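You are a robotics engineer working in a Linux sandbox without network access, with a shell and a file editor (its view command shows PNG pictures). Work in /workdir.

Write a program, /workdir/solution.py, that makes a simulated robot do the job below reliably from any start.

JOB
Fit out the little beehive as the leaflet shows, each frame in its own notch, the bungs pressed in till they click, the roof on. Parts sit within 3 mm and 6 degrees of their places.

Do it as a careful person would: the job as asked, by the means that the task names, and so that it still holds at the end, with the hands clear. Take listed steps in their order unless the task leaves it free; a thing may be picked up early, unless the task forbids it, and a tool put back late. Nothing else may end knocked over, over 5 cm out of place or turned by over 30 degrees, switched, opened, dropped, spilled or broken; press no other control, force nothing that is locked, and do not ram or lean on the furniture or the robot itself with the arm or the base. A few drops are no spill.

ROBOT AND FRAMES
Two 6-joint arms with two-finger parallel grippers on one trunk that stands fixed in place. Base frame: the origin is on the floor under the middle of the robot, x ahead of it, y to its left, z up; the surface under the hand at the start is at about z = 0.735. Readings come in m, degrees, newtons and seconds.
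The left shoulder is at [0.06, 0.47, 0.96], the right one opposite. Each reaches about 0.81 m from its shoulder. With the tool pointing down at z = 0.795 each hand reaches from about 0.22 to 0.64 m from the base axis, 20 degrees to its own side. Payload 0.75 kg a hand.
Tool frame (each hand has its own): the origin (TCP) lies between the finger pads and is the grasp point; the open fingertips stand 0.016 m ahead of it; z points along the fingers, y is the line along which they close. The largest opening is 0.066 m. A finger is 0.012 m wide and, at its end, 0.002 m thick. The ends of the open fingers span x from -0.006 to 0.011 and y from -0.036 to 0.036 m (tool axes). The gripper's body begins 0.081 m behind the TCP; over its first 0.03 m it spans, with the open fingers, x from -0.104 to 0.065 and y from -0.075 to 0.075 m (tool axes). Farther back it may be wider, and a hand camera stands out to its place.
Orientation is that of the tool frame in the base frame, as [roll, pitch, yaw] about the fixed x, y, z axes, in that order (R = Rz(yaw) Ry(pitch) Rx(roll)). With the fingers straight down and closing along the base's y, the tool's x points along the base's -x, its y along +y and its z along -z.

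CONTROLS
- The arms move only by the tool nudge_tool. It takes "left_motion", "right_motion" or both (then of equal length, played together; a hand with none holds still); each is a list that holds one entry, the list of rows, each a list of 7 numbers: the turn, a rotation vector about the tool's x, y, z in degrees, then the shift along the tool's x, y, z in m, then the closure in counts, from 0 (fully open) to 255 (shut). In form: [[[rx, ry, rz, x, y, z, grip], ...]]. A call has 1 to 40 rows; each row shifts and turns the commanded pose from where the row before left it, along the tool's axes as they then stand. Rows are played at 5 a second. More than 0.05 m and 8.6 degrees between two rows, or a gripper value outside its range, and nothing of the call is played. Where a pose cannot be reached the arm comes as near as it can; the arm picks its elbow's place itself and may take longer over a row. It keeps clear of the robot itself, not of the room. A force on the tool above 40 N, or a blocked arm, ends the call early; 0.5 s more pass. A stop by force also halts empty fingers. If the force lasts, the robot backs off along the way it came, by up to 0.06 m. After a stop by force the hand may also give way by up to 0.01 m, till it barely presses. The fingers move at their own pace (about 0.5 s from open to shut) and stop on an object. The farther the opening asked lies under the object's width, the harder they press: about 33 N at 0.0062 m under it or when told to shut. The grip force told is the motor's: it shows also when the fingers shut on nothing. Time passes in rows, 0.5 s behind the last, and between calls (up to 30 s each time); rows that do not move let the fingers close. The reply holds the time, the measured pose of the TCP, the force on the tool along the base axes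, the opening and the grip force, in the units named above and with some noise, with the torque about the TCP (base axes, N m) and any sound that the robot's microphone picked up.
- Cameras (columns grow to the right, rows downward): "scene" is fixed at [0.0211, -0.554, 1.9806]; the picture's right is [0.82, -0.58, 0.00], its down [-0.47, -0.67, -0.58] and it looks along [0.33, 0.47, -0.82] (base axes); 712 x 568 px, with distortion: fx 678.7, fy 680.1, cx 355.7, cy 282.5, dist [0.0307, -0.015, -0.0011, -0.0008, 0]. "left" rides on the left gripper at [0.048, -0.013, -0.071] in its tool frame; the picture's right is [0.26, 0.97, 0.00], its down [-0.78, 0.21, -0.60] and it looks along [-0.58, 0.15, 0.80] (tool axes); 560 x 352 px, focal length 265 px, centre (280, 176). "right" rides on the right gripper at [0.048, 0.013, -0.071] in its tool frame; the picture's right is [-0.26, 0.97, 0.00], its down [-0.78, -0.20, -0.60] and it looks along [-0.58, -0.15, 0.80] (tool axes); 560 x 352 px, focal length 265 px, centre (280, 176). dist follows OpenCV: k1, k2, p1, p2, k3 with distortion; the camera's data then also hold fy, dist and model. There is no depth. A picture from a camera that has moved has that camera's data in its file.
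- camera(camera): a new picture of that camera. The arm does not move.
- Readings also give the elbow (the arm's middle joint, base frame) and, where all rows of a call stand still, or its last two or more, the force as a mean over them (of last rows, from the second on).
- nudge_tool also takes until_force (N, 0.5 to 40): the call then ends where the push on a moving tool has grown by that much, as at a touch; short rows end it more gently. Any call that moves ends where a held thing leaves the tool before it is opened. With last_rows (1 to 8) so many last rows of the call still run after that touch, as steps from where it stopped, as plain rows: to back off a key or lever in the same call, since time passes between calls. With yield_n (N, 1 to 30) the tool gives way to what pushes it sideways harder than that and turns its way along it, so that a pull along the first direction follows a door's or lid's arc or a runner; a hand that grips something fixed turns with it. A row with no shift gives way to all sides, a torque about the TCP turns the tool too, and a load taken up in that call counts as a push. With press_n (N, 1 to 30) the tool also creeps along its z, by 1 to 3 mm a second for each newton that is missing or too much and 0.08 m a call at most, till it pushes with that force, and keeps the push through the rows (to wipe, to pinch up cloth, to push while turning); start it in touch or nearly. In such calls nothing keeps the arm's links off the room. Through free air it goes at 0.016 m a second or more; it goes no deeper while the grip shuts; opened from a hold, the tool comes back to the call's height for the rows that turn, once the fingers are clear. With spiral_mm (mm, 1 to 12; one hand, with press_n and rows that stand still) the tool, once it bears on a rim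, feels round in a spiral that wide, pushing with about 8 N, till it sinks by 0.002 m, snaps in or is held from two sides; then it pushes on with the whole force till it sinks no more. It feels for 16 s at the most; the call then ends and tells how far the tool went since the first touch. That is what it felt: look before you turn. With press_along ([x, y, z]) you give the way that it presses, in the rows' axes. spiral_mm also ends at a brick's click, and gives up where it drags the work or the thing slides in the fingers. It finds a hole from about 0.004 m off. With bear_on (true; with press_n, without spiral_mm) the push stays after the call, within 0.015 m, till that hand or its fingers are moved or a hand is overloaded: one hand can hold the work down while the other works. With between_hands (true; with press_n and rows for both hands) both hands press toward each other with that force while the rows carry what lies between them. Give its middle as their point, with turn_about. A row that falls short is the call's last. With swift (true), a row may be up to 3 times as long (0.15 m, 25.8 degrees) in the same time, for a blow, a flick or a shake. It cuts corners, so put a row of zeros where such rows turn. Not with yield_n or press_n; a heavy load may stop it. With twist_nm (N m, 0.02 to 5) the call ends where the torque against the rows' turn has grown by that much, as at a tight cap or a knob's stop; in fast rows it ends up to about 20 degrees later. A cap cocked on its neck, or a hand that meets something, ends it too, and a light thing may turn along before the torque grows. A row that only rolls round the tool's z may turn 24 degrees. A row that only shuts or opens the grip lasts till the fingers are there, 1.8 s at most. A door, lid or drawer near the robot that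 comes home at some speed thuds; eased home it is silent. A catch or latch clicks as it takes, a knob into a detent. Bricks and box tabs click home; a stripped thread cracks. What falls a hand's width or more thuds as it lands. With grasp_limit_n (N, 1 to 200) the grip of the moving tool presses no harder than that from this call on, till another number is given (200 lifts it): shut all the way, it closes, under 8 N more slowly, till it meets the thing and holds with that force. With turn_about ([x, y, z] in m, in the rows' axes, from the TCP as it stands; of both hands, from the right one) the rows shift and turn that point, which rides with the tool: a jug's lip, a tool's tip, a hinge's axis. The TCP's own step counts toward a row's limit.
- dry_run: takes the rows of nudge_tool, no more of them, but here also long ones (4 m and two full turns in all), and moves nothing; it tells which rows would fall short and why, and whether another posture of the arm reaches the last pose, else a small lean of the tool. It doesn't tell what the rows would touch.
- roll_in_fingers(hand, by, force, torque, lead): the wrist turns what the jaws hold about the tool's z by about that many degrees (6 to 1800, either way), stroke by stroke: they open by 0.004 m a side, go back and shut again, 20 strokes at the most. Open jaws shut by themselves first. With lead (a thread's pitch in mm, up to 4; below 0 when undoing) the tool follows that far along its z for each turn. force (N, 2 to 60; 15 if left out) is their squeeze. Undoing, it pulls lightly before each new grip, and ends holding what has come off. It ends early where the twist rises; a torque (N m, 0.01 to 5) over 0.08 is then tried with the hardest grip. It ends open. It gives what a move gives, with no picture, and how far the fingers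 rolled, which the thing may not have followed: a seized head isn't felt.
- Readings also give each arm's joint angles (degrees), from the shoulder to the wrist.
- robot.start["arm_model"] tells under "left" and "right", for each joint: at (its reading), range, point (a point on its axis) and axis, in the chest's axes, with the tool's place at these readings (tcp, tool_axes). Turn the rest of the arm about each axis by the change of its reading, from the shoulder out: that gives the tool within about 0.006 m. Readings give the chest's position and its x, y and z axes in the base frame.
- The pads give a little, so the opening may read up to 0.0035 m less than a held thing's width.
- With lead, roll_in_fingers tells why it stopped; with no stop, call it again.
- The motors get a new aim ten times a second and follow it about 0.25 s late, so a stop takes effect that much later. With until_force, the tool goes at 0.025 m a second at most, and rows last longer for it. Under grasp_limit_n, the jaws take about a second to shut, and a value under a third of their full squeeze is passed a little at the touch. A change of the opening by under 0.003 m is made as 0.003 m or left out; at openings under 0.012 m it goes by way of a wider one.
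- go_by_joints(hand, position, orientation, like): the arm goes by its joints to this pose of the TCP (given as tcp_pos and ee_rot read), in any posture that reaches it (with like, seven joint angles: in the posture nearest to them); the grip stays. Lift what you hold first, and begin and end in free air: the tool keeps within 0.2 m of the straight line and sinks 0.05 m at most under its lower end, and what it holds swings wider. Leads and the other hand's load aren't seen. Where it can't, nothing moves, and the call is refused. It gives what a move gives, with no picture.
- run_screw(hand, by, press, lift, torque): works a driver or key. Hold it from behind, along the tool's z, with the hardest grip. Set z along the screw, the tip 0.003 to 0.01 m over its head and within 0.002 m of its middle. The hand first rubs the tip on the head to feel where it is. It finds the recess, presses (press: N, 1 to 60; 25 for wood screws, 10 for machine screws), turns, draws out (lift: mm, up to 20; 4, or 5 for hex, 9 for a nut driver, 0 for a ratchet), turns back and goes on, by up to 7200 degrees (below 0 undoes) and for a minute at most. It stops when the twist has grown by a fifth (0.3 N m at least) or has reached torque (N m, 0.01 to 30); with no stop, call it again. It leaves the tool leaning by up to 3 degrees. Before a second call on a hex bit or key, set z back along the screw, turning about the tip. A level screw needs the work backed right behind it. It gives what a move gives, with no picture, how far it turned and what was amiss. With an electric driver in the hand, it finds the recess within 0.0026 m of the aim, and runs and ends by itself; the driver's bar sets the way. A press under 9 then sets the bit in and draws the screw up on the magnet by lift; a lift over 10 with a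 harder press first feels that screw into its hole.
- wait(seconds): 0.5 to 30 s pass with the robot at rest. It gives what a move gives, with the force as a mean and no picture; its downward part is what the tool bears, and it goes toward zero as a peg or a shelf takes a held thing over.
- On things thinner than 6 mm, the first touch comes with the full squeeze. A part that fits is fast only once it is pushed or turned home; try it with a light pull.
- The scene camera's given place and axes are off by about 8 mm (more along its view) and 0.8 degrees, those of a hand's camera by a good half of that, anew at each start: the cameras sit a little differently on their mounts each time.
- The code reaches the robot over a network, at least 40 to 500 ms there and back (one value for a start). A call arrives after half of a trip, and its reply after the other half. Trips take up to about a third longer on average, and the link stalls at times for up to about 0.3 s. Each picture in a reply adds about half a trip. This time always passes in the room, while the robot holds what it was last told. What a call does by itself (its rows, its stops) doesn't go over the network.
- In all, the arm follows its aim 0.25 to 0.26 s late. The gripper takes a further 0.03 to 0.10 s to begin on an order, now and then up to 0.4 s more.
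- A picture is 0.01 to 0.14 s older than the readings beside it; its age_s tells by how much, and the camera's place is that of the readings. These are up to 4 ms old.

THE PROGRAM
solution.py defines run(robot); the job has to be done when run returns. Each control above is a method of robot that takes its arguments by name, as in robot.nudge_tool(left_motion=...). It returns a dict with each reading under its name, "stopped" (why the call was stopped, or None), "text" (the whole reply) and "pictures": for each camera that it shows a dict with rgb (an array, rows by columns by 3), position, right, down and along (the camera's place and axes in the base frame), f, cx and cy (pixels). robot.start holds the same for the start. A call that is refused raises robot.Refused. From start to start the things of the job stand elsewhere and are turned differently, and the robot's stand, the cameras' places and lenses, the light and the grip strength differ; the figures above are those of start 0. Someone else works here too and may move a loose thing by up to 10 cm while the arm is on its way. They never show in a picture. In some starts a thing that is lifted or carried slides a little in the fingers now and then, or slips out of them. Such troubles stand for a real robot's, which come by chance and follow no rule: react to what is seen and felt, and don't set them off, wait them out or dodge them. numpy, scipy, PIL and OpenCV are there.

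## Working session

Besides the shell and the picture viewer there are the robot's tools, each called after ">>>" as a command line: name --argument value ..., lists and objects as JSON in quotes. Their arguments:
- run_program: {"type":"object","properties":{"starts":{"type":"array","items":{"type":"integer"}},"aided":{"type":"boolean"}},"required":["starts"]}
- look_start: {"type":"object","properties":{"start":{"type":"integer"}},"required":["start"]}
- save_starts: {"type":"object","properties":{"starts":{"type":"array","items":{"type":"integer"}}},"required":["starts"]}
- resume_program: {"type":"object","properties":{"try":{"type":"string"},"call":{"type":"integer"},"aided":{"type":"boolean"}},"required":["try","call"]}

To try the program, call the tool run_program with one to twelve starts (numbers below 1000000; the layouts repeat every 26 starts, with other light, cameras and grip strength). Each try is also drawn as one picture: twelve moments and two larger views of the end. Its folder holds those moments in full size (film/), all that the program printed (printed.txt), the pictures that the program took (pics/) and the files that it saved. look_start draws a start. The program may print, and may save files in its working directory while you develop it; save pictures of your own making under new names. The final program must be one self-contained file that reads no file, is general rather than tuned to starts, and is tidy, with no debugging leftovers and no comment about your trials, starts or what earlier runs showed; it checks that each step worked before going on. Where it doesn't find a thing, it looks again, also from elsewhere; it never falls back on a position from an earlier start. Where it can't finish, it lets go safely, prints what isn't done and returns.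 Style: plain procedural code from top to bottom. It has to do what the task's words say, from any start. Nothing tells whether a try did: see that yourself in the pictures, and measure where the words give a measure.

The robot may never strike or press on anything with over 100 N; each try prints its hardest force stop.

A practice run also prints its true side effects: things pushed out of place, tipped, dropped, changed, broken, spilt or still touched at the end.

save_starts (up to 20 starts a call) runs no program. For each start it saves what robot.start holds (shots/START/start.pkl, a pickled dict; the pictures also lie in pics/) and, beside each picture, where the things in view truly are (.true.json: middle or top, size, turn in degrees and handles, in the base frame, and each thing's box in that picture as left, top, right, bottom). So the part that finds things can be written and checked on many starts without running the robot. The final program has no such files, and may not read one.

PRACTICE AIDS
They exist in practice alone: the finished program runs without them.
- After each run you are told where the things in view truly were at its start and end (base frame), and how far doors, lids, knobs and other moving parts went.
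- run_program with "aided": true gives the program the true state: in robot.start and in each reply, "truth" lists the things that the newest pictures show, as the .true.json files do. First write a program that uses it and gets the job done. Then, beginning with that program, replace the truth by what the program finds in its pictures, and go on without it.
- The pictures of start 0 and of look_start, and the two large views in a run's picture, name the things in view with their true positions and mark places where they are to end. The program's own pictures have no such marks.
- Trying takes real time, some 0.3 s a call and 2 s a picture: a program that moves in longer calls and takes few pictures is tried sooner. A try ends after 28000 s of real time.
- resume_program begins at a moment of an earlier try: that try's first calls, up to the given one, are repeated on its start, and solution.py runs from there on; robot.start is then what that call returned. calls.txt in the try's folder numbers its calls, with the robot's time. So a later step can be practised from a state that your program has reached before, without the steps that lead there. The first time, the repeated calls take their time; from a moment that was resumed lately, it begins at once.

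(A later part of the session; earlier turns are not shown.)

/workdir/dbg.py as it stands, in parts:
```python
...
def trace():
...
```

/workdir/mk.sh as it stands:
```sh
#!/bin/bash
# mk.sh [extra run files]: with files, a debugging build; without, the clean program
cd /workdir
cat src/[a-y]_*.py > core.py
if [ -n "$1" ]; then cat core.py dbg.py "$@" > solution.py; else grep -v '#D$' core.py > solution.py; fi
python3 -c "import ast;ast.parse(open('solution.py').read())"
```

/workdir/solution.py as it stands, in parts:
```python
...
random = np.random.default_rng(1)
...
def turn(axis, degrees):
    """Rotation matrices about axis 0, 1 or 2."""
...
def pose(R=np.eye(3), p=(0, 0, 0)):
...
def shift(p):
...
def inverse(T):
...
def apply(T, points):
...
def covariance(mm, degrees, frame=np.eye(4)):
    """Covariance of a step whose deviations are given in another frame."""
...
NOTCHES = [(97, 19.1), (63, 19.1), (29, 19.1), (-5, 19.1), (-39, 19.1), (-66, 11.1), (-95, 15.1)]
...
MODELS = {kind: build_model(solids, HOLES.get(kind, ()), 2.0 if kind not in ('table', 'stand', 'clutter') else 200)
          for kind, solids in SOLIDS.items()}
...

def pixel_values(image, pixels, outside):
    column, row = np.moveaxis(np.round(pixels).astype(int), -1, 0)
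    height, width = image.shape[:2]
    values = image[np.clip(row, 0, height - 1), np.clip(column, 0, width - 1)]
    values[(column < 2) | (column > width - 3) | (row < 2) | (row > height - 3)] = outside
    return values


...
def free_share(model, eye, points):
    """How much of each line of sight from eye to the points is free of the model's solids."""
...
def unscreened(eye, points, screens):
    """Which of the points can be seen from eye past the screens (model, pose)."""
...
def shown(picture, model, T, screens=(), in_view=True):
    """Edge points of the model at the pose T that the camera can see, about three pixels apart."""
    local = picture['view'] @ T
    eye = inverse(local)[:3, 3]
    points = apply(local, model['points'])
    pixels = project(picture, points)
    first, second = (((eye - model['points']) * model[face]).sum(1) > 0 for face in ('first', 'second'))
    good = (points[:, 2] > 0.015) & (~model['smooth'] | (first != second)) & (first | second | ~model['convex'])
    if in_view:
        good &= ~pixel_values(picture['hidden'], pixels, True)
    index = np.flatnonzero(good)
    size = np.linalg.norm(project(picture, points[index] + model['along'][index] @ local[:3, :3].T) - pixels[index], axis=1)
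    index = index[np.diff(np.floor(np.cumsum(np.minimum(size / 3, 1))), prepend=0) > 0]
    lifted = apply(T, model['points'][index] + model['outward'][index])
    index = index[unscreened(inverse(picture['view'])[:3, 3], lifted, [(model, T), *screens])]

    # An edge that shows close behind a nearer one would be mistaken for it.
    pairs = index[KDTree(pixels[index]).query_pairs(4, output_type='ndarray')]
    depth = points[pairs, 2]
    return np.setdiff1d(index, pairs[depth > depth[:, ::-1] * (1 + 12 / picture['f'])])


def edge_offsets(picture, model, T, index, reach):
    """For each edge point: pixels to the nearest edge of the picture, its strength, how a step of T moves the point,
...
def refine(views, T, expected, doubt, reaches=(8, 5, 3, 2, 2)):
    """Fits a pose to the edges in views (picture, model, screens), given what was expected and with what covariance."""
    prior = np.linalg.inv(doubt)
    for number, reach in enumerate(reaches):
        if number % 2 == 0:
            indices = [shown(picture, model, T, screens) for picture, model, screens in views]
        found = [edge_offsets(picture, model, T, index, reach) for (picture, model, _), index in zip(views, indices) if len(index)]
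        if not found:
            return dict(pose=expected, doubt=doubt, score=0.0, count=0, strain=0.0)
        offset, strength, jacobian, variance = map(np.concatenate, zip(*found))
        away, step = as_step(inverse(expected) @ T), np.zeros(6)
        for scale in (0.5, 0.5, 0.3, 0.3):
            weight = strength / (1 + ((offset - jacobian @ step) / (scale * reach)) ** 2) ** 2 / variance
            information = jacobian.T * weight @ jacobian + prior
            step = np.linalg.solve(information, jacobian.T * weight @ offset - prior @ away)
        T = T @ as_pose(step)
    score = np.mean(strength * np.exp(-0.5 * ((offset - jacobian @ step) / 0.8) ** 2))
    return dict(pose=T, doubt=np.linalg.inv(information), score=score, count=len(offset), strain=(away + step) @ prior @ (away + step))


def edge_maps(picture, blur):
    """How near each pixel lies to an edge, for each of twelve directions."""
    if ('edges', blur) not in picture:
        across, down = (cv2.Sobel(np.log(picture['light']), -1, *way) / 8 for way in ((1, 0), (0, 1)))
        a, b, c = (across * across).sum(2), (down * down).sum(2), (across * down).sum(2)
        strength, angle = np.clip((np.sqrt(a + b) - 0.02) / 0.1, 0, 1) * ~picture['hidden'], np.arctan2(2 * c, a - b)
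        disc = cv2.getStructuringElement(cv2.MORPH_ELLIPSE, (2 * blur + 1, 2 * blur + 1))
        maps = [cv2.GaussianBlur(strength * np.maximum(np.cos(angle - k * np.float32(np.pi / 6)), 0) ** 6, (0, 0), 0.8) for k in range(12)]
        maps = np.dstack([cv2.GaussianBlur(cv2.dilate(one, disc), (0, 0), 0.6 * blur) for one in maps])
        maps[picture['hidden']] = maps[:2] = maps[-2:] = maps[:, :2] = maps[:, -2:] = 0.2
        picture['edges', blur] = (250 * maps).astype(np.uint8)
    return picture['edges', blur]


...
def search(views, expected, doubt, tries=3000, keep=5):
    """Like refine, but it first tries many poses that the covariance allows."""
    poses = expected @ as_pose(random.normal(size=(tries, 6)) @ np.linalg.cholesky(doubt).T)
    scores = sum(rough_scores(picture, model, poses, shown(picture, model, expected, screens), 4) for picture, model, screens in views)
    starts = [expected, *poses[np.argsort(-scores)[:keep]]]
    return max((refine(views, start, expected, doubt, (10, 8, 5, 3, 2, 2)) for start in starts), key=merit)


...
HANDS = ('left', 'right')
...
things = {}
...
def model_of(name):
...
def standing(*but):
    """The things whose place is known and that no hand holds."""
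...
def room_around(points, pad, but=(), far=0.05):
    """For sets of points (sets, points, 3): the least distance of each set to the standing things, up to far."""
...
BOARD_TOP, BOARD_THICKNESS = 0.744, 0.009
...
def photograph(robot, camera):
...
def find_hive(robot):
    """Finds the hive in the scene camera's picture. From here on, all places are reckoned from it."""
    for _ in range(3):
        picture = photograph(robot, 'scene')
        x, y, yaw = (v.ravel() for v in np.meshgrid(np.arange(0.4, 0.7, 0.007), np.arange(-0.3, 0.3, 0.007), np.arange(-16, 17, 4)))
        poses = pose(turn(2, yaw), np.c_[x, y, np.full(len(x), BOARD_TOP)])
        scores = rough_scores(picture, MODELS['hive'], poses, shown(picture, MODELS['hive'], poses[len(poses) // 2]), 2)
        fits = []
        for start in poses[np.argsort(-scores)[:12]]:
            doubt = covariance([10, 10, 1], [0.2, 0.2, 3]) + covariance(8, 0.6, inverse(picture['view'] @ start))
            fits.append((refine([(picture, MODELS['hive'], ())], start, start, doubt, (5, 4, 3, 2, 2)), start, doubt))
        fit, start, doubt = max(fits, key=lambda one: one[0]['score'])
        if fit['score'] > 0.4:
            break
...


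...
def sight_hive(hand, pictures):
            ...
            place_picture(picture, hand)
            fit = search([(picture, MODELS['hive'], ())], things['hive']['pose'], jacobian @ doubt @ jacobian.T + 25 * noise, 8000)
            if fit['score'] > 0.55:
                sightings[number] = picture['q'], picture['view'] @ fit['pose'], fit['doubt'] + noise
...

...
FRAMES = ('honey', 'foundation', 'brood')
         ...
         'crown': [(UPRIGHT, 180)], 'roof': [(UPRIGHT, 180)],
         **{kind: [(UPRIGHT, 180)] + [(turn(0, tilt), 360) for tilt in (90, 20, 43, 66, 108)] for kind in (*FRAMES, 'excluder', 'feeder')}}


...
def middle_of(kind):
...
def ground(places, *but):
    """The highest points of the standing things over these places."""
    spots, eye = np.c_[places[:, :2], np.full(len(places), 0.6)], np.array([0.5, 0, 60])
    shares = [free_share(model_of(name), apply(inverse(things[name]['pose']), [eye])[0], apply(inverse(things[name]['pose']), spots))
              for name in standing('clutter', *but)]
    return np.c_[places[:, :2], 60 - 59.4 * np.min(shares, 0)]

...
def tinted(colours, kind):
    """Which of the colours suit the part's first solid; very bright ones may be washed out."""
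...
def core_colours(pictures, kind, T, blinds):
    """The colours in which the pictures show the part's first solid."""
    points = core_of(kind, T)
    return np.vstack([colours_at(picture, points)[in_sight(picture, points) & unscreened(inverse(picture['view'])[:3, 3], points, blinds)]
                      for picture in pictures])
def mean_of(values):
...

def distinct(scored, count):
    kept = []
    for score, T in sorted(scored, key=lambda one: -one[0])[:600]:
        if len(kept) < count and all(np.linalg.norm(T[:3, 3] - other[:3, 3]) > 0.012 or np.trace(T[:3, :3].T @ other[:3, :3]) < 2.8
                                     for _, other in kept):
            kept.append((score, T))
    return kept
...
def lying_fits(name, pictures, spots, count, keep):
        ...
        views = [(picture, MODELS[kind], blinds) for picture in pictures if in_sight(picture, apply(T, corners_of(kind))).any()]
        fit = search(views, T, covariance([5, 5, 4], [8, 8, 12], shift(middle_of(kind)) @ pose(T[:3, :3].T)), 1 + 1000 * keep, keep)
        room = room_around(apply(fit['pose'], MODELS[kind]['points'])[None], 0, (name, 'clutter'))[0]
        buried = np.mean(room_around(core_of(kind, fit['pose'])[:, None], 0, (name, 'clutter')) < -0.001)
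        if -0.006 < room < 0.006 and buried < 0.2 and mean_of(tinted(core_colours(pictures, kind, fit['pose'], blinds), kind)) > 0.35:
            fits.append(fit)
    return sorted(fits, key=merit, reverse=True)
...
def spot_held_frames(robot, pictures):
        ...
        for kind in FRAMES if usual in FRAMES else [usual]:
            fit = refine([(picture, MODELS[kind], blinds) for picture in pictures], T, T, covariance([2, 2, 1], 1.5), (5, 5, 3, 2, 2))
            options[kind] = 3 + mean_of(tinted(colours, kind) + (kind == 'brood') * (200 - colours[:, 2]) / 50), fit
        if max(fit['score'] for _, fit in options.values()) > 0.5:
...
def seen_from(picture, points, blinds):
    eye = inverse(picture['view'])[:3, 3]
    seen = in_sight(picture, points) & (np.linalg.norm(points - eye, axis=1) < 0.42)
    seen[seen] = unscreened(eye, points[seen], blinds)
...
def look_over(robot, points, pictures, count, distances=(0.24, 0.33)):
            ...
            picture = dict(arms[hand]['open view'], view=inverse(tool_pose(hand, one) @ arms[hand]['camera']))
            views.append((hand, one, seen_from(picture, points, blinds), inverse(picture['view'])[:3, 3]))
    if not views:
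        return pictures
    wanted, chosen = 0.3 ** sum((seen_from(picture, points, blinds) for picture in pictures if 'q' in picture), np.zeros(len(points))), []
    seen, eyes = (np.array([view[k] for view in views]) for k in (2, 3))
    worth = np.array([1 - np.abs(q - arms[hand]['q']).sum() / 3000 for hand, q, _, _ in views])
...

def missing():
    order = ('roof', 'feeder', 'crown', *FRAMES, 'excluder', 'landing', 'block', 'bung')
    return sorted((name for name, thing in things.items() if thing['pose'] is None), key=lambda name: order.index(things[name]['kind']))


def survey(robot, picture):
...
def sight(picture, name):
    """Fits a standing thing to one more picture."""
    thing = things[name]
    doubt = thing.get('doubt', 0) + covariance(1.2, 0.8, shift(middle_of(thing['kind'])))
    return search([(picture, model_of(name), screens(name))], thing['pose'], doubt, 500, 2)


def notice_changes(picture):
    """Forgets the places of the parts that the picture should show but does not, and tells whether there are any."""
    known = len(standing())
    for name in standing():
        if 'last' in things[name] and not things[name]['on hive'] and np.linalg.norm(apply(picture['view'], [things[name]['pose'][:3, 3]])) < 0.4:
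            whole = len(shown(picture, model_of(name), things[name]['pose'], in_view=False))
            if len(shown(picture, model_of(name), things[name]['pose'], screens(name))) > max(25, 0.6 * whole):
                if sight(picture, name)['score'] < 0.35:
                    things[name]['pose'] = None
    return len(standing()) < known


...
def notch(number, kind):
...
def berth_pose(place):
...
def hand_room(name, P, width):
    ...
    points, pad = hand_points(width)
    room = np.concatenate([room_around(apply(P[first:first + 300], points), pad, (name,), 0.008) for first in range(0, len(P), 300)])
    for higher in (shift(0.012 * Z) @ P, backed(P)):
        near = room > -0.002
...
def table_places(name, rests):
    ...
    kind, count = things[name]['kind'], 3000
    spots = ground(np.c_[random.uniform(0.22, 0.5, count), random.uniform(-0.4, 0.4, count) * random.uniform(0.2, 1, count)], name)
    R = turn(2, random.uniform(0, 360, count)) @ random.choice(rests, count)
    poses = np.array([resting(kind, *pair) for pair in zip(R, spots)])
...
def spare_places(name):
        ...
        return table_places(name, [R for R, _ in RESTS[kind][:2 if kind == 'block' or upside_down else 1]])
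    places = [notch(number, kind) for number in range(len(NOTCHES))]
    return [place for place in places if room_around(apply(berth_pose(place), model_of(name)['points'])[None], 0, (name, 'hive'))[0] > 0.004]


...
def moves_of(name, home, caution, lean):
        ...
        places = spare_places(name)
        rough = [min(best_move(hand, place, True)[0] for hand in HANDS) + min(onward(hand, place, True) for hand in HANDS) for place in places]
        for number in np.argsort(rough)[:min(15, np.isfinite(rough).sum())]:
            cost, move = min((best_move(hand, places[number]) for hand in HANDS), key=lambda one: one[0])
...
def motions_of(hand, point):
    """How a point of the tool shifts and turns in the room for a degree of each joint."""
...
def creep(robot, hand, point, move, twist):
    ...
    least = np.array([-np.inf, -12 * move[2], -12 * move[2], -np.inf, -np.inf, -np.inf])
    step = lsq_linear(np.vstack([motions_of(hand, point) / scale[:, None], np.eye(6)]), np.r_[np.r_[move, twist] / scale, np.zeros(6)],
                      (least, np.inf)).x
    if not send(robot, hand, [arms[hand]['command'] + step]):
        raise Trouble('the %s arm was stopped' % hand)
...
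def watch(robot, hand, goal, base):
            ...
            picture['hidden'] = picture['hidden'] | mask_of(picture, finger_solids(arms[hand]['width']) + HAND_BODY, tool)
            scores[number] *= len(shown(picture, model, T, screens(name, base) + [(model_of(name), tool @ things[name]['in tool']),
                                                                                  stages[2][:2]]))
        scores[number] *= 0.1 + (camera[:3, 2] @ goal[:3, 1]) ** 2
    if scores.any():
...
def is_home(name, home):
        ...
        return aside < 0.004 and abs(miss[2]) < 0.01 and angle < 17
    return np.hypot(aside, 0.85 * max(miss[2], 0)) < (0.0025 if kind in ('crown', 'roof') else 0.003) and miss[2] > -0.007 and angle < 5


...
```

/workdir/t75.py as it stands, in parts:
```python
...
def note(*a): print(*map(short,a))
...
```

```bash
cd /workdir && python3 - <<'E'
def sub(f,a,b):
    f='src/'+f+'.py'; s=open(f).read(); assert s.count(a)>=1,(f,a); open(f,'w').write(s.replace(a,b))
C,F,G,H,I,J='c_vision','f_look','g_find','h_plan','i_move','j_job'
sub(C,"""        found = [edge_offsets(picture, model, T, index, reach) for (picture, model, _), index in zip(views, indices) if len(index)]
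""","""        found = [edge_offsets(picture, model, T, index, reach)
                 for (picture, model, _), index in zip(views, indices) if len(index)]
""")
sub(C,"""    return dict(pose=T, doubt=np.linalg.inv(information), score=score, count=len(offset), strain=(away + step) @ prior @ (away + step))
""","""    strain = (away + step) @ prior @ (away + step)
    return dict(pose=T, doubt=np.linalg.inv(information), score=score, count=len(offset), strain=strain)
""")
sub(C,"""(0, 0), 0.8) for k in range(12)]""","""(0, 0), 0.8)
                for k in range(12)]""")
sub(C,"""screens), 4) for picture, model, screens in views)""","""screens), 4)
                 for picture, model, screens in views)""")
sub(C,"""def pixel_values(image""","""def eye_of(picture):
    return inverse(picture['view'])[:3, 3]


def pixel_values(image""")
sub(C,"unscreened(inverse(picture['view'])[:3, 3], lifted","unscreened(eye_of(picture), lifted")
sub(F,"""    for _ in range(3):
        picture = photograph(robot, 'scene')
        x, y, yaw = (v.ravel() for v in np.meshgrid(np.arange(0.4, 0.7, 0.007), np.arange(-0.3, 0.3, 0.007), np.arange(-16, 17, 4)))
        poses = pose(turn(2, yaw), np.c_[x, y, np.full(len(x), BOARD_TOP)])
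""","""    x, y, yaw = (v.ravel() for v in np.meshgrid(np.arange(0.4, 0.7, 0.007), np.arange(-0.3, 0.3, 0.007), np.arange(-16, 17, 4)))
    poses = pose(turn(2, yaw), np.c_[x, y, np.full(len(x), BOARD_TOP)])
    for _ in range(3):
        picture = photograph(robot, 'scene')
""")
sub(F,"""            fit = search([(picture, MODELS['hive'], ())], things['hive']['pose'], jacobian @ doubt @ jacobian.T + 25 * noise, 8000)
""","""            leeway = jacobian @ doubt @ jacobian.T + 25 * noise
            fit = search([(picture, MODELS['hive'], ())], things['hive']['pose'], leeway, 8000)
""")
sub(G,"""for tilt in (90, 20, 43, 66, 108)] for kind in""","""for tilt in (90, 20, 43, 66, 108)]
            for kind in""")
sub(G,"""    shares = [free_share(model_of(name), apply(inverse(things[name]['pose']), [eye])[0], apply(inverse(things[name]['pose']), spots))
              for name in standing('clutter', *but)]
""","""    shares = []
    for name in standing('clutter', *but):
        back = inverse(things[name]['pose'])
        shares.append(free_share(model_of(name), apply(back, [eye])[0], apply(back, spots)))
""")
sub(G,"unscreened(inverse(picture['view'])[:3, 3], points, blinds)]","unscreened(eye_of(picture), points, blinds)]")
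sub(G,"""        if len(kept) < count and all(np.linalg.norm(T[:3, 3] - other[:3, 3]) > 0.012 or np.trace(T[:3, :3].T @ other[:3, :3]) < 2.8
                                     for _, other in kept):
""","""        if len(kept) < count and all(np.linalg.norm(T[:3, 3] - U[:3, 3]) > 0.012 or np.trace(T[:3, :3].T @ U[:3, :3]) < 2.8
                                     for _, U in kept):
""")
sub(G,"""def distinct(scored, count):
""","""def distinct(scored, count):
    \"\"\"The best of the scored poses, no two of them alike.\"\"\"
""")
sub(G,"""        fit = search(views, T, covariance([5, 5, 4], [8, 8, 12], shift(middle_of(kind)) @ pose(T[:3, :3].T)), 1 + 1000 * keep, keep)
""","""        doubt = covariance([5, 5, 4], [8, 8, 12], shift(middle_of(kind)) @ pose(T[:3, :3].T))
        fit = search(views, T, doubt, 1 + 1000 * keep, keep)
""")
sub(G,"""        if -0.006 < room < 0.006 and buried < 0.2 and mean_of(tinted(core_colours(pictures, kind, fit['pose'], blinds), kind)) > 0.35:
""","""        if abs(room) < 0.006 and buried < 0.2 and mean_of(tinted(core_colours(pictures, kind, fit['pose'], blinds), kind)) > 0.35:
""")
sub(G,"""            fit = refine([(picture, MODELS[kind], blinds) for picture in pictures], T, T, covariance([2, 2, 1], 1.5), (5, 5, 3, 2, 2))
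""","""            views = [(picture, MODELS[kind], blinds) for picture in pictures]
            fit = refine(views, T, T, covariance([2, 2, 1], 1.5), (5, 5, 3, 2, 2))
""")
sub(G,"""    eye = inverse(picture['view'])[:3, 3]
    seen = in_sight""","""    eye = eye_of(picture)
    seen = in_sight""")
sub(G,"seen_from(picture, points, blinds), inverse(picture['view'])[:3, 3]))","seen_from(picture, points, blinds), eye_of(picture)))")
sub(G,"""    wanted, chosen = 0.3 ** sum((seen_from(picture, points, blinds) for picture in pictures if 'q' in picture), np.zeros(len(points))), []
""","""    times_seen = sum((seen_from(picture, points, blinds) for picture in pictures if 'q' in picture), np.zeros(len(points)))
    wanted, chosen = 0.3 ** times_seen, []
""")
sub(G,"""def missing():
    order = ('roof', 'feeder', 'crown', *FRAMES, 'excluder', 'landing', 'block', 'bung')
    return sorted((name for name, thing in things.items() if thing['pose'] is None), key=lambda name: order.index(things[name]['kind']))
""","""def missing():
    \"\"\"The parts whose place is not known, the largest first.\"\"\"
    order = ('roof', 'feeder', 'crown', *FRAMES, 'excluder', 'landing', 'block', 'bung')
    return [name for kind in order for name, thing in things.items() if thing['kind'] == kind and thing['pose'] is None]
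""")
sub(G,"""        if 'last' in things[name] and not things[name]['on hive'] and np.linalg.norm(apply(picture['view'], [things[name]['pose'][:3, 3]])) < 0.4:
            whole = len(shown(picture, model_of(name), things[name]['pose'], in_view=False))
            if len(shown(picture, model_of(name), things[name]['pose'], screens(name))) > max(25, 0.6 * whole):
                if sight(picture, name)['score'] < 0.35:
                    note('GONE', name, sight(picture, name))  #D
                    things[name]['pose'] = None
""","""        thing = things[name]
        if 'last' in thing and not thing['on hive'] and np.linalg.norm(thing['pose'][:3, 3] - eye_of(picture)) < 0.4:
            whole = len(shown(picture, model_of(name), thing['pose'], in_view=False))
            visible = len(shown(picture, model_of(name), thing['pose'], screens(name)))
            if visible > max(25, 0.6 * whole) and sight(picture, name)['score'] < 0.35:
                note('GONE', name, sight(picture, name))  #D
                thing['pose'] = None
""")
sub(H,"""0.008) for first in range(0, len(P), 300)])""","""0.008)
                           for first in range(0, len(P), 300)])""")
sub(H,"""    spots = ground(np.c_[random.uniform(0.22, 0.5, count), random.uniform(-0.4, 0.4, count) * random.uniform(0.2, 1, count)], name)
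""","""    x, y = random.uniform(0.22, 0.5, count), random.uniform(-0.4, 0.4, count) * random.uniform(0.2, 1, count)
    spots = ground(np.c_[x, y], name)
""")
sub(H,"""    places = [notch(number, kind) for number in range(len(NOTCHES))]
    return [place for place in places if room_around(apply(berth_pose(place), model_of(name)['points'])[None], 0, (name, 'hive'))[0] > 0.004]
""","""    places, points = [notch(number, kind) for number in range(len(NOTCHES))], model_of(name)['points']
    return [place for place in places if room_around(apply(berth_pose(place), points)[None], 0, (name, 'hive'))[0] > 0.004]
""")
sub(H,"""for hand in HANDS) for place in places]""","""for hand in HANDS)
                 for place in places]""")
sub(I,"""    step = lsq_linear(np.vstack([motions_of(hand, point) / scale[:, None], np.eye(6)]), np.r_[np.r_[move, twist] / scale, np.zeros(6)],
                      (least, np.inf)).x
""","""    effects = np.vstack([motions_of(hand, point) / scale[:, None], np.eye(6)])
    step = lsq_linear(effects, np.r_[np.r_[move, twist] / scale, np.zeros(6)], (least, np.inf)).x
""")
sub(I,"""            scores[number] *= len(shown(picture, model, T, screens(name, base) + [(model_of(name), tool @ things[name]['in tool']),
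                                                                                  stages[2][:2]]))
""","""            blinds = screens(name, base) + [(model_of(name), tool @ things[name]['in tool']), stages[2][:2]]
            scores[number] *= len(shown(picture, model, T, blinds))
""")
sub(J,"""    return np.hypot(aside, 0.85 * max(miss[2], 0)) < (0.0025 if kind in ('crown', 'roof') else 0.003) and miss[2] > -0.007 and angle < 5
""","""    allowed = 0.0025 if kind in ('crown', 'roof') else 0.003
    return np.hypot(aside, 0.85 * max(miss[2], 0)) < allowed and miss[2] > -0.007 and angle < 5
""")
E
./mk.sh; awk 'length>130 {print FILENAME": "FNR": "length}' solution.py; python3 -c "
import time;t=time.time()
import solution;print(time.time()-t)"; ./mk.sh xr.py; cat xr.py | head; cat ev.py
```

```text
1.5996651649475098
_run = run
def run(robot):
    try: _run(Spy(robot))
    finally: dump()
# per-run summary: troubles, attempts, own misses and (aided) true misses
import sys,re,glob,pickle,os,numpy as np
np.set_printoptions(precision=1,suppress=True,linewidth=220)
PL={'entrance block':[(-72.55,0,788)],'landing board':[(-105,0,765.6)],'honey frame':[(0,97,814.2),(0,-39,814.2)],'foundation frame':[(0,63,814.2),(0,-5,814.2)],'brood frame':[(0,29,814.2)],'queen excluder':[(0,-66,811.2)],'frame feeder':[(0,-95,812.9)],'crown board':[(0,0,871.8)],'feed hole bung':[(0,69.5,871),(0,-69.5,871)],'hive roof':[(0,0,883)]}
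for d in sorted(sum((glob.glob('runs/'+a+'*') for a in sys.argv[1:]),[])):
    L=open(d+'/notes.txt').read().split('\n')
    print('==',d,L[-2][:14])
    print('  attempts',' '.join('%s:%s'%(re.search(r'seated (.*) drop',l).group(1).replace(' ','')[:7],l.split()[-1]) for l in L if ' seated ' in l),'| presses',sum('] press' in l for l in L))
    for l in L:
        if re.search('TROUBLE|STOP|GONE|NOT FOUND|HIVE MOVED',l): print('  ',l[:130])
    M={}
    for l in L:
        m=re.search(r'MISS (.*) \[(.*)\] (.*)',l)
        if m: M[m.group(1)]=(np.array(m.group(2).split(),float),float(m.group(3)))
    print('  own ',' '.join('%s %.1f/%.0f'%(k.replace(' ','')[:7],np.linalg.norm(v[0]),v[1]) for k,v in M.items() if 'bung' not in k))
    if not os.path.exists(d+'/log.pkl'): continue
    last={}
    for p in pickle.load(open(d+'/log.pkl','rb'))['pics']:
        h=[t for t in p['truth'] or [] if t['name']=='mating hive box']
        if not h: continue
        a=np.radians(h[0]['yaw']+90); R=np.array([[np.cos(a),np.sin(a),0],[-np.sin(a),np.cos(a),0],[0,0,1]])
        for t in p['truth']:
            for k,place in enumerate(PL.get(t['name'],[])):
                e=R@(np.array(t['centre'])-[*h[0]['centre'][:2],0])*1000-[29.1,0,0]-place
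                if np.linalg.norm(e)<15: last[t['name'][:7]+str(k)]=(e,t['tilt'],(t['yaw']-h[0]['yaw']+90)%180-90)
    if last: print('  true',' '.join('%s %.1f/%d/%d'%(k,np.linalg.norm(e),t,y*('feed h' not in k))+(str(e) if np.linalg.norm(e)>2.2 else '') for k,(e,t,y) in last.items()))
```

```bash
cd /workdir && tail -5 solution.py && grep -c "eye_of" solution.py
```

```text
def homes(): return sum(leaflet(), [])
_run = run
def run(robot):
    try: _run(Spy(robot))
    finally: dump()
6
```

>>> run_program --starts '[48,79,82,83,85,86,88,89,90,92,93,95]' --aided true

```text
start 48: the program ran to its end; ended at 1601 s after 880 calls; force stops 0; side effects: none; picture: runs/043_start48/film.png
truly, at the start (base frame, m): mating hive box middle [0.526, 0.015, 0.802], turned -90.0 degrees; honey frame middle [0.633, 0.358, 0.785], turned -90.0 degrees; foundation frame middle [0.633, 0.202, 0.785], turned -90.0 degrees; brood frame middle [0.633, 0.41, 0.785], turned -90.0 degrees; foundation frame middle [0.633, 0.254, 0.785], turned -90.0 degrees; honey frame middle [0.633, 0.306, 0.785], turned -90.0 degrees; queen excluder middle [0.455, -0.17, 0.787], turned -90.0 degrees; frame feeder middle [0.455, -0.235, 0.786], turned -90.0 degrees; landing board middle [0.346, -0.408, 0.745], turned -89.0 degrees; entrance block middle [0.483, -0.439, 0.763], turned 82.0 degrees; crown board middle [0.416, 0.314, 0.759], turned 97.0 degrees; hive roof middle [0.623, -0.282, 0.773], turned -90.0 degrees; feed hole bung middle [0.357, -0.134, 0.746], turned -177.0 degrees; feed hole bung middle [0.425, -0.3, 0.755], turned -90.0 degrees; hive parts board middle [0.545, 0.015, 0.745], turned -90.0 degrees
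truly, at the end (base frame, m): mating hive box middle [0.527, 0.016, 0.802], turned -90.0 degrees; landing board middle [0.451, 0.015, 0.766], turned -90.0 degrees; entrance block middle [0.483, 0.015, 0.788], turned -90.0 degrees; hive roof middle [0.556, 0.016, 0.884], turned -89.0 degrees
The hive is fitted out.

start 79: the program ran to its end; ended at 1931 s after 972 calls; force stops 0; side effects: none; picture: runs/043_start79/film.png
truly, at the start (base frame, m): mating hive box middle [0.526, 0.065, 0.802], turned -90.0 degrees; honey frame middle [0.633, 0.408, 0.785], turned -90.0 degrees; foundation frame middle [0.633, 0.252, 0.785], turned -90.0 degrees; brood frame middle [0.633, 0.46, 0.785], turned -90.0 degrees; foundation frame middle [0.633, 0.304, 0.785], turned -90.0 degrees; honey frame middle [0.633, 0.356, 0.785], turned -90.0 degrees; queen excluder middle [0.455, -0.12, 0.787], turned -90.0 degrees; frame feeder middle [0.455, -0.185, 0.786], turned -90.0 degrees; landing board middle [0.42, -0.31, 0.754], turned -90.0 degrees; entrance block middle [0.49, -0.32, 0.766], turned -90.0 degrees; crown board middle [0.404, 0.314, 0.756], turned -15.0 degrees; hive roof middle [0.673, -0.271, 0.773], turned 2.0 degrees; feed hole bung middle [0.485, -0.25, 0.755], turned -90.0 degrees; feed hole bung middle [0.425, -0.25, 0.755], turned -90.0 degrees; hive parts board middle [0.545, 0.065, 0.745], turned -90.0 degrees
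truly, at the end (base frame, m): mating hive box middle [0.525, 0.065, 0.802], turned -90.0 degrees; landing board middle [0.449, 0.065, 0.766], turned -90.0 degrees; entrance block middle [0.482, 0.065, 0.788], turned 90.0 degrees; hive roof middle [0.554, 0.065, 0.884], turned 90.0 degrees
The hive is fitted out.

start 82: the program ran to its end; ended at 1800 s after 931 calls; force stops 0; side effects: none; picture: runs/043_start82/film.png
truly, at the start (base frame, m): mating hive box middle [0.526, 0.015, 0.802], turned -90.0 degrees; honey frame middle [0.633, 0.358, 0.785], turned -90.0 degrees; foundation frame middle [0.633, 0.202, 0.785], turned -90.0 degrees; brood frame middle [0.633, 0.41, 0.785], turned -90.0 degrees; foundation frame middle [0.633, 0.254, 0.785], turned -90.0 degrees; honey frame middle [0.633, 0.306, 0.785], turned -90.0 degrees; queen excluder middle [0.455, -0.17, 0.787], turned -90.0 degrees; frame feeder middle [0.455, -0.235, 0.786], turned -90.0 degrees; landing board middle [0.254, -0.394, 0.745], turned 72.0 degrees; entrance block middle [0.493, -0.389, 0.766], turned 33.0 degrees; crown board middle [0.459, 0.414, 0.756], turned -101.0 degrees; hive roof middle [0.623, -0.282, 0.773], turned -90.0 degrees; feed hole bung middle [0.483, -0.335, 0.755], turned -135.0 degrees; feed hole bung middle [0.425, -0.3, 0.755], turned -90.0 degrees
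truly, at the end (base frame, m): mating hive box middle [0.526, 0.016, 0.802], turned -90.0 degrees; landing board middle [0.45, 0.017, 0.766], turned -90.0 degrees; entrance block middle [0.483, 0.016, 0.788], turned 90.0 degrees; hive roof middle [0.554, 0.016, 0.884], turned -90.0 degrees
The hive is fitted out.

start 83: the program ran to its end; ended at 1657 s after 939 calls; force stops 0; side effects: none; picture: runs/043_start83/film.png
truly, at the start (base frame, m): mating hive box middle [0.526, 0.015, 0.802], turned -90.0 degrees; honey frame middle [0.633, 0.358, 0.785], turned -90.0 degrees; foundation frame middle [0.633, 0.202, 0.785], turned -90.0 degrees; brood frame middle [0.633, 0.41, 0.785], turned -90.0 degrees; foundation frame middle [0.633, 0.254, 0.785], turned -90.0 degrees; honey frame middle [0.633, 0.306, 0.785], turned -90.0 degrees; queen excluder middle [0.455, -0.17, 0.787], turned -90.0 degrees; frame feeder middle [0.459, -0.245, 0.786], turned 85.0 degrees; landing board middle [0.31, -0.374, 0.745], turned 106.0 degrees; entrance block middle [0.47, -0.43, 0.763], turned 121.0 degrees; crown board middle [0.435, 0.357, 0.759], turned 97.0 degrees; hive roof middle [0.617, -0.35, 0.773], turned 90.0 degrees; feed hole bung middle [0.485, -0.3, 0.755], turned -90.0 degrees; feed hole bung middle [0.423, -0.333, 0.755], turned -172.0 degrees; hive parts board middle [0.545, 0.015, 0.745], turned -90.0 degrees
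truly, at the end (base frame, m): mating hive box middle [0.527, 0.015, 0.802], turned -89.0 degrees; landing board middle [0.452, 0.014, 0.766], turned -89.0 degrees; entrance block middle [0.484, 0.014, 0.788], turned -90.0 degrees; hive roof middle [0.557, 0.015, 0.884], turned 91.0 degrees
The hive is fitted out.

start 85: the program ran to its end; ended at 1732 s after 939 calls; force stops 0; side effects: none; picture: runs/043_start85/film.png
truly, at the start (base frame, m): mating hive box middle [0.526, -0.035, 0.802], turned -90.0 degrees; honey frame middle [0.633, 0.308, 0.785], turned -90.0 degrees; foundation frame middle [0.633, 0.152, 0.785], turned -90.0 degrees; brood frame middle [0.633, 0.36, 0.785], turned -90.0 degrees; foundation frame middle [0.633, 0.204, 0.785], turned -90.0 degrees; honey frame middle [0.633, 0.256, 0.785], turned -90.0 degrees; queen excluder middle [0.455, -0.22, 0.787], turned -90.0 degrees; frame feeder middle [0.455, -0.285, 0.786], turned -90.0 degrees; landing board middle [0.43, -0.49, 0.752], turned 99.0 degrees; entrance block middle [0.294, -0.192, 0.757], turned -15.0 degrees; crown board middle [0.425, 0.26, 0.756], turned -172.0 degrees; hive roof middle [0.708, -0.374, 0.773], turned -170.0 degrees; feed hole bung middle [0.485, -0.35, 0.755], turned -90.0 degrees; feed hole bung middle [0.425, -0.35, 0.755], turned -90.0 degrees
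truly, at the end (base frame, m): mating hive box middle [0.524, -0.033, 0.802], turned -90.0 degrees; landing board middle [0.448, -0.032, 0.766], turned -90.0 degrees; entrance block middle [0.481, -0.032, 0.788], turned 90.0 degrees; hive roof middle [0.555, -0.033, 0.884], turned -90.0 degrees
Trying again: the right arm finds no free way.
The hive is fitted out.

start 86: the program ran to its end; ended at 1685 s after 971 calls; force stops 0; side effects: none; picture: runs/043_start86/film.png
truly, at the start (base frame, m): mating hive box middle [0.526, 0.015, 0.802], turned -90.0 degrees; honey frame middle [0.633, 0.358, 0.785], turned -90.0 degrees; foundation frame middle [0.633, 0.202, 0.785], turned -90.0 degrees; brood frame middle [0.633, 0.41, 0.785], turned -90.0 degrees; foundation frame middle [0.633, 0.254, 0.785], turned -90.0 degrees; honey frame middle [0.633, 0.306, 0.785], turned -90.0 degrees; queen excluder middle [0.455, -0.17, 0.787], turned -90.0 degrees; frame feeder middle [0.455, -0.235, 0.786], turned -90.0 degrees; landing board middle [0.351, -0.377, 0.75], turned -51.0 degrees; entrance block middle [0.475, -0.464, 0.741], turned 1.0 degrees; crown board middle [0.418, 0.309, 0.759], turned 109.0 degrees; hive roof middle [0.623, -0.282, 0.773], turned -90.0 degrees; feed hole bung middle [0.485, -0.3, 0.755], turned -90.0 degrees; feed hole bung middle [0.442, -0.345, 0.755], turned -83.0 degrees; hive parts board middle [0.545, 0.015, 0.745], turned -90.0 degrees
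truly, at the end (base frame, m): mating hive box middle [0.529, 0.016, 0.802], turned -87.0 degrees; landing board middle [0.453, 0.011, 0.766], turned -88.0 degrees; entrance block middle [0.486, 0.013, 0.788], turned 93.0 degrees; hive roof middle [0.556, 0.017, 0.884], turned -87.0 degrees
The hive is fitted out.

start 88: the program ran to its end; ended at 1695 s after 777 calls; force stops 0; side effects: none; picture: runs/043_start88/film.png
truly, at the start (base frame, m): mating hive box middle [0.526, 0.015, 0.802], turned -90.0 degrees; honey frame middle [0.633, 0.358, 0.785], turned -90.0 degrees; foundation frame middle [0.633, 0.202, 0.785], turned -90.0 degrees; brood frame middle [0.633, 0.41, 0.785], turned -90.0 degrees; foundation frame middle [0.633, 0.254, 0.785], turned -90.0 degrees; honey frame middle [0.633, 0.306, 0.785], turned -90.0 degrees; queen excluder middle [0.455, -0.17, 0.787], turned -90.0 degrees; frame feeder middle [0.229, -0.349, 0.777], turned -129.0 degrees; landing board middle [0.419, -0.314, 0.754], turned 81.0 degrees; entrance block middle [0.502, -0.413, 0.766], turned -108.0 degrees; crown board middle [0.416, 0.273, 0.756], turned 18.0 degrees; hive roof middle [0.623, -0.282, 0.773], turned -90.0 degrees; feed hole bung middle [0.503, -0.216, 0.755], turned -41.0 degrees; feed hole bung middle [0.387, -0.413, 0.755], turned -141.0 degrees
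truly, at the end (base frame, m): mating hive box middle [0.526, 0.017, 0.802], turned -90.0 degrees; honey frame middle [0.557, 0.114, 0.814], turned -90.0 degrees; foundation frame middle [0.555, 0.012, 0.814], turned -90.0 degrees; brood frame middle [0.556, 0.046, 0.814], turned -90.0 degrees; foundation frame middle [0.556, 0.08, 0.814], turned -90.0 degrees; honey frame middle [0.555, -0.021, 0.814], turned -90.0 degrees; queen excluder middle [0.555, -0.049, 0.811], turned -90.0 degrees; frame feeder middle [0.555, -0.077, 0.813], turned 90.0 degrees; landing board middle [0.45, 0.018, 0.766], turned -90.0 degrees; entrance block middle [0.482, 0.018, 0.788], turned -90.0 degrees; crown board middle [0.456, 0.262, 0.796], turned -32.0 degrees; hive roof middle [0.623, -0.282, 0.773], turned -90.0 degrees; feed hole bung middle [0.503, -0.216, 0.755], turned -41.0 degrees; feed hole bung middle [0.387, -0.413, 0.755], turned -141.0 degrees
Trying again: the left arm was stopped on its way.
The crown board slipped out of the fingers.
Trying again: the crown board was not found.
Trying again: the crown board was not found.
Trying again: the crown board was not found.
Trying again: the crown board was not found.
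Trying again: the crown board was not found.
Trying again: the crown board was not found.
Trying again: the crown board was not found.
Trying again: the crown board was not found.
Trying again: the crown board was not found.
Trying again: the crown board was not found.
Trying again: the crown board was not found.
Trying again: the crown board was not found.
Trying again: the crown board was not found.
Trying again: the crown board was not found.
Trying again: the crown board was not found.
Trying again: the crown board was not found.
Trying again: the crown board was not found.
Trying again: the crown board was not found.
Trying again: the crown board was not found.
Trying again: the crown board was not found.
Trying again: the crown board was not found.
Trying again: the crown board was not found.
Trying again: the crown board was not found.
Trying again: the crown board was not found.
Trying again: the crown board was not found.
Trying again: the crown board was not found.
Trying again: the crown board was not found.
Trying again: the crown board was not found.
Trying again: the crown board was not found.
Not done: crown board, first bung, second bung, roof.

start 89: the program ran to its end; ended at 1869 s after 928 calls; force stops 0; side effects: none; picture: runs/043_start89/film.png
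truly, at the start (base frame, m): mating hive box middle [0.526, 0.015, 0.802], turned -90.0 degrees; honey frame middle [0.633, 0.358, 0.785], turned -90.0 degrees; foundation frame middle [0.633, 0.202, 0.785], turned -90.0 degrees; brood frame middle [0.633, 0.41, 0.785], turned -90.0 degrees; foundation frame middle [0.633, 0.254, 0.785], turned -90.0 degrees; honey frame middle [0.633, 0.306, 0.785], turned -90.0 degrees; queen excluder middle [0.455, -0.17, 0.787], turned -90.0 degrees; frame feeder middle [0.433, -0.219, 0.786], turned -86.0 degrees; landing board middle [0.433, -0.43, 0.753], turned -101.0 degrees; entrance block middle [0.418, -0.143, 0.766], turned -10.0 degrees; crown board middle [0.414, 0.308, 0.759], turned 63.0 degrees; hive roof middle [0.623, -0.282, 0.773], turned -90.0 degrees; feed hole bung middle [0.498, -0.314, 0.755], turned -55.0 degrees; feed hole bung middle [0.295, -0.408, 0.746], turned 128.0 degrees; hive parts board middle [0.545, 0.015, 0.745], turned -90.0 degrees
truly, at the end (base frame, m): mating hive box middle [0.526, 0.016, 0.802], turned -90.0 degrees; landing board middle [0.45, 0.015, 0.766], turned -90.0 degrees; entrance block middle [0.483, 0.016, 0.788], turned 90.0 degrees; hive roof middle [0.556, 0.017, 0.884], turned -90.0 degrees
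The hive is fitted out.

start 90: the program ran to its end; ended at 1817 s after 1007 calls; force stops 0; side effects: none; picture: runs/043_start90/film.png
truly, at the start (base frame, m): mating hive box middle [0.526, 0.015, 0.802], turned -90.0 degrees; honey frame middle [0.633, 0.358, 0.785], turned -90.0 degrees; foundation frame middle [0.633, 0.202, 0.785], turned -90.0 degrees; brood frame middle [0.633, 0.41, 0.785], turned -90.0 degrees; foundation frame middle [0.633, 0.254, 0.785], turned -90.0 degrees; honey frame middle [0.633, 0.306, 0.785], turned -90.0 degrees; queen excluder middle [0.455, -0.17, 0.787], turned -90.0 degrees; frame feeder middle [0.455, -0.235, 0.786], turned -90.0 degrees; landing board middle [0.32, -0.396, 0.745], turned -36.0 degrees; entrance block middle [0.478, -0.425, 0.763], turned 90.0 degrees; crown board middle [0.399, 0.372, 0.756], turned -38.0 degrees; hive roof middle [0.62, -0.363, 0.773], turned 85.0 degrees; feed hole bung middle [0.485, -0.3, 0.755], turned -90.0 degrees; feed hole bung middle [0.425, -0.3, 0.755], turned -90.0 degrees; hive parts board middle [0.545, 0.015, 0.745], turned -90.0 degrees
truly, at the end (base frame, m): mating hive box middle [0.528, 0.019, 0.802], turned -92.0 degrees; landing board middle [0.452, 0.022, 0.766], turned -93.0 degrees; entrance block middle [0.484, 0.021, 0.788], turned -92.0 degrees; hive roof middle [0.558, 0.017, 0.884], turned 88.0 degrees
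Trying again: the left arm was stopped while lifting.
The frame 5 slipped out of the fingers.
The hive is fitted out.

start 92: the program ran to its end; ended at 2186 s after 1240 calls; force stops 0; side effects: none; picture: runs/043_start92/film.png
truly, at the start (base frame, m): mating hive box middle [0.526, 0.065, 0.802], turned -90.0 degrees; honey frame middle [0.633, 0.408, 0.785], turned -90.0 degrees; foundation frame middle [0.633, 0.252, 0.785], turned -90.0 degrees; brood frame middle [0.633, 0.46, 0.785], turned -90.0 degrees; foundation frame middle [0.633, 0.304, 0.785], turned -90.0 degrees; honey frame middle [0.633, 0.356, 0.785], turned -90.0 degrees; queen excluder middle [0.455, -0.12, 0.787], turned -90.0 degrees; frame feeder middle [0.455, -0.185, 0.786], turned -90.0 degrees; landing board middle [0.428, -0.247, 0.754], turned -13.0 degrees; entrance block middle [0.299, -0.027, 0.757], turned -168.0 degrees; crown board middle [0.432, 0.402, 0.759], turned 59.0 degrees; hive roof middle [0.623, -0.232, 0.773], turned -90.0 degrees; feed hole bung middle [0.476, -0.385, 0.747], turned 104.0 degrees; feed hole bung middle [0.32, -0.347, 0.746], turned 45.0 degrees; hive parts board middle [0.545, 0.065, 0.745], turned -90.0 degrees
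truly, at the end (base frame, m): mating hive box middle [0.527, 0.069, 0.802], turned -90.0 degrees; landing board middle [0.451, 0.069, 0.766], turned -90.0 degrees; entrance block middle [0.483, 0.068, 0.788], turned -91.0 degrees; hive roof middle [0.555, 0.069, 0.884], turned -90.0 degrees
Trying again: the left arm was stopped on its way.
The entrance block slipped out of the fingers.
Trying again: the entrance block is not seen in the fingers.
Trying again: the left arm was stopped on its way.
The entrance block slipped out of the fingers.
Trying again: the fingers did not get down to the entrance block.
Trying again: the entrance block is no longer there.
The hive is fitted out.

start 93: the program ran to its end; ended at 2004 s after 1019 calls; force stops 0; side effects: none; picture: runs/043_start93/film.png
truly, at the start (base frame, m): mating hive box middle [0.518, 0.027, 0.802], turned -91.0 degrees; honey frame middle [0.629, 0.368, 0.785], turned -91.0 degrees; foundation frame middle [0.627, 0.212, 0.785], turned -91.0 degrees; brood frame middle [0.63, 0.42, 0.785], turned -91.0 degrees; foundation frame middle [0.628, 0.264, 0.785], turned -91.0 degrees; honey frame middle [0.628, 0.316, 0.785], turned -91.0 degrees; queen excluder middle [0.445, -0.158, 0.787], turned -91.0 degrees; frame feeder middle [0.444, -0.223, 0.786], turned -91.0 degrees; landing board middle [0.392, -0.42, 0.753], turned -66.0 degrees; entrance block middle [0.478, -0.358, 0.766], turned -91.0 degrees; crown board middle [0.474, 0.316, 0.759], turned 89.0 degrees; hive roof middle [0.6, -0.389, 0.773], turned -92.0 degrees; feed hole bung middle [0.474, -0.288, 0.755], turned -91.0 degrees; feed hole bung middle [0.407, -0.329, 0.755], turned 62.0 degrees
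truly, at the end (base frame, m): mating hive box middle [0.52, 0.026, 0.802], turned -91.0 degrees; landing board middle [0.444, 0.027, 0.766], turned -91.0 degrees; entrance block middle [0.477, 0.027, 0.788], turned 88.0 degrees; hive roof middle [0.548, 0.028, 0.884], turned -91.0 degrees
Trying again: the landing board does not go into its place.
Trying again: the first bung is no longer there.
The hive is fitted out.

start 95: the program ran to its end; ended at 1686 s after 909 calls; force stops 0; side effects: none; picture: runs/043_start95/film.png
truly, at the start (base frame, m): mating hive box middle [0.526, 0.015, 0.802], turned -90.0 degrees; honey frame middle [0.633, 0.358, 0.785], turned -90.0 degrees; foundation frame middle [0.633, 0.202, 0.785], turned -90.0 degrees; brood frame middle [0.633, 0.41, 0.785], turned -90.0 degrees; foundation frame middle [0.633, 0.254, 0.785], turned -90.0 degrees; honey frame middle [0.633, 0.306, 0.785], turned -90.0 degrees; queen excluder middle [0.455, -0.17, 0.787], turned -90.0 degrees; frame feeder middle [0.455, -0.235, 0.786], turned -90.0 degrees; landing board middle [0.42, -0.36, 0.754], turned -90.0 degrees; entrance block middle [0.483, -0.395, 0.766], turned 171.0 degrees; crown board middle [0.416, 0.31, 0.756], turned -1.0 degrees; hive roof middle [0.623, -0.282, 0.773], turned -90.0 degrees; feed hole bung middle [0.36, -0.104, 0.749], turned -105.0 degrees; feed hole bung middle [0.3, -0.394, 0.746], turned 129.0 degrees; hive parts board middle [0.545, 0.015, 0.745], turned -90.0 degrees
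truly, at the end (base frame, m): mating hive box middle [0.526, 0.016, 0.802], turned -90.0 degrees; landing board middle [0.45, 0.017, 0.766], turned -89.0 degrees; entrance block middle [0.482, 0.016, 0.788], turned 90.0 degrees; hive roof middle [0.553, 0.016, 0.884], turned -90.0 degrees
Trying again: the roof is no longer there.
The hive is fitted out.
```

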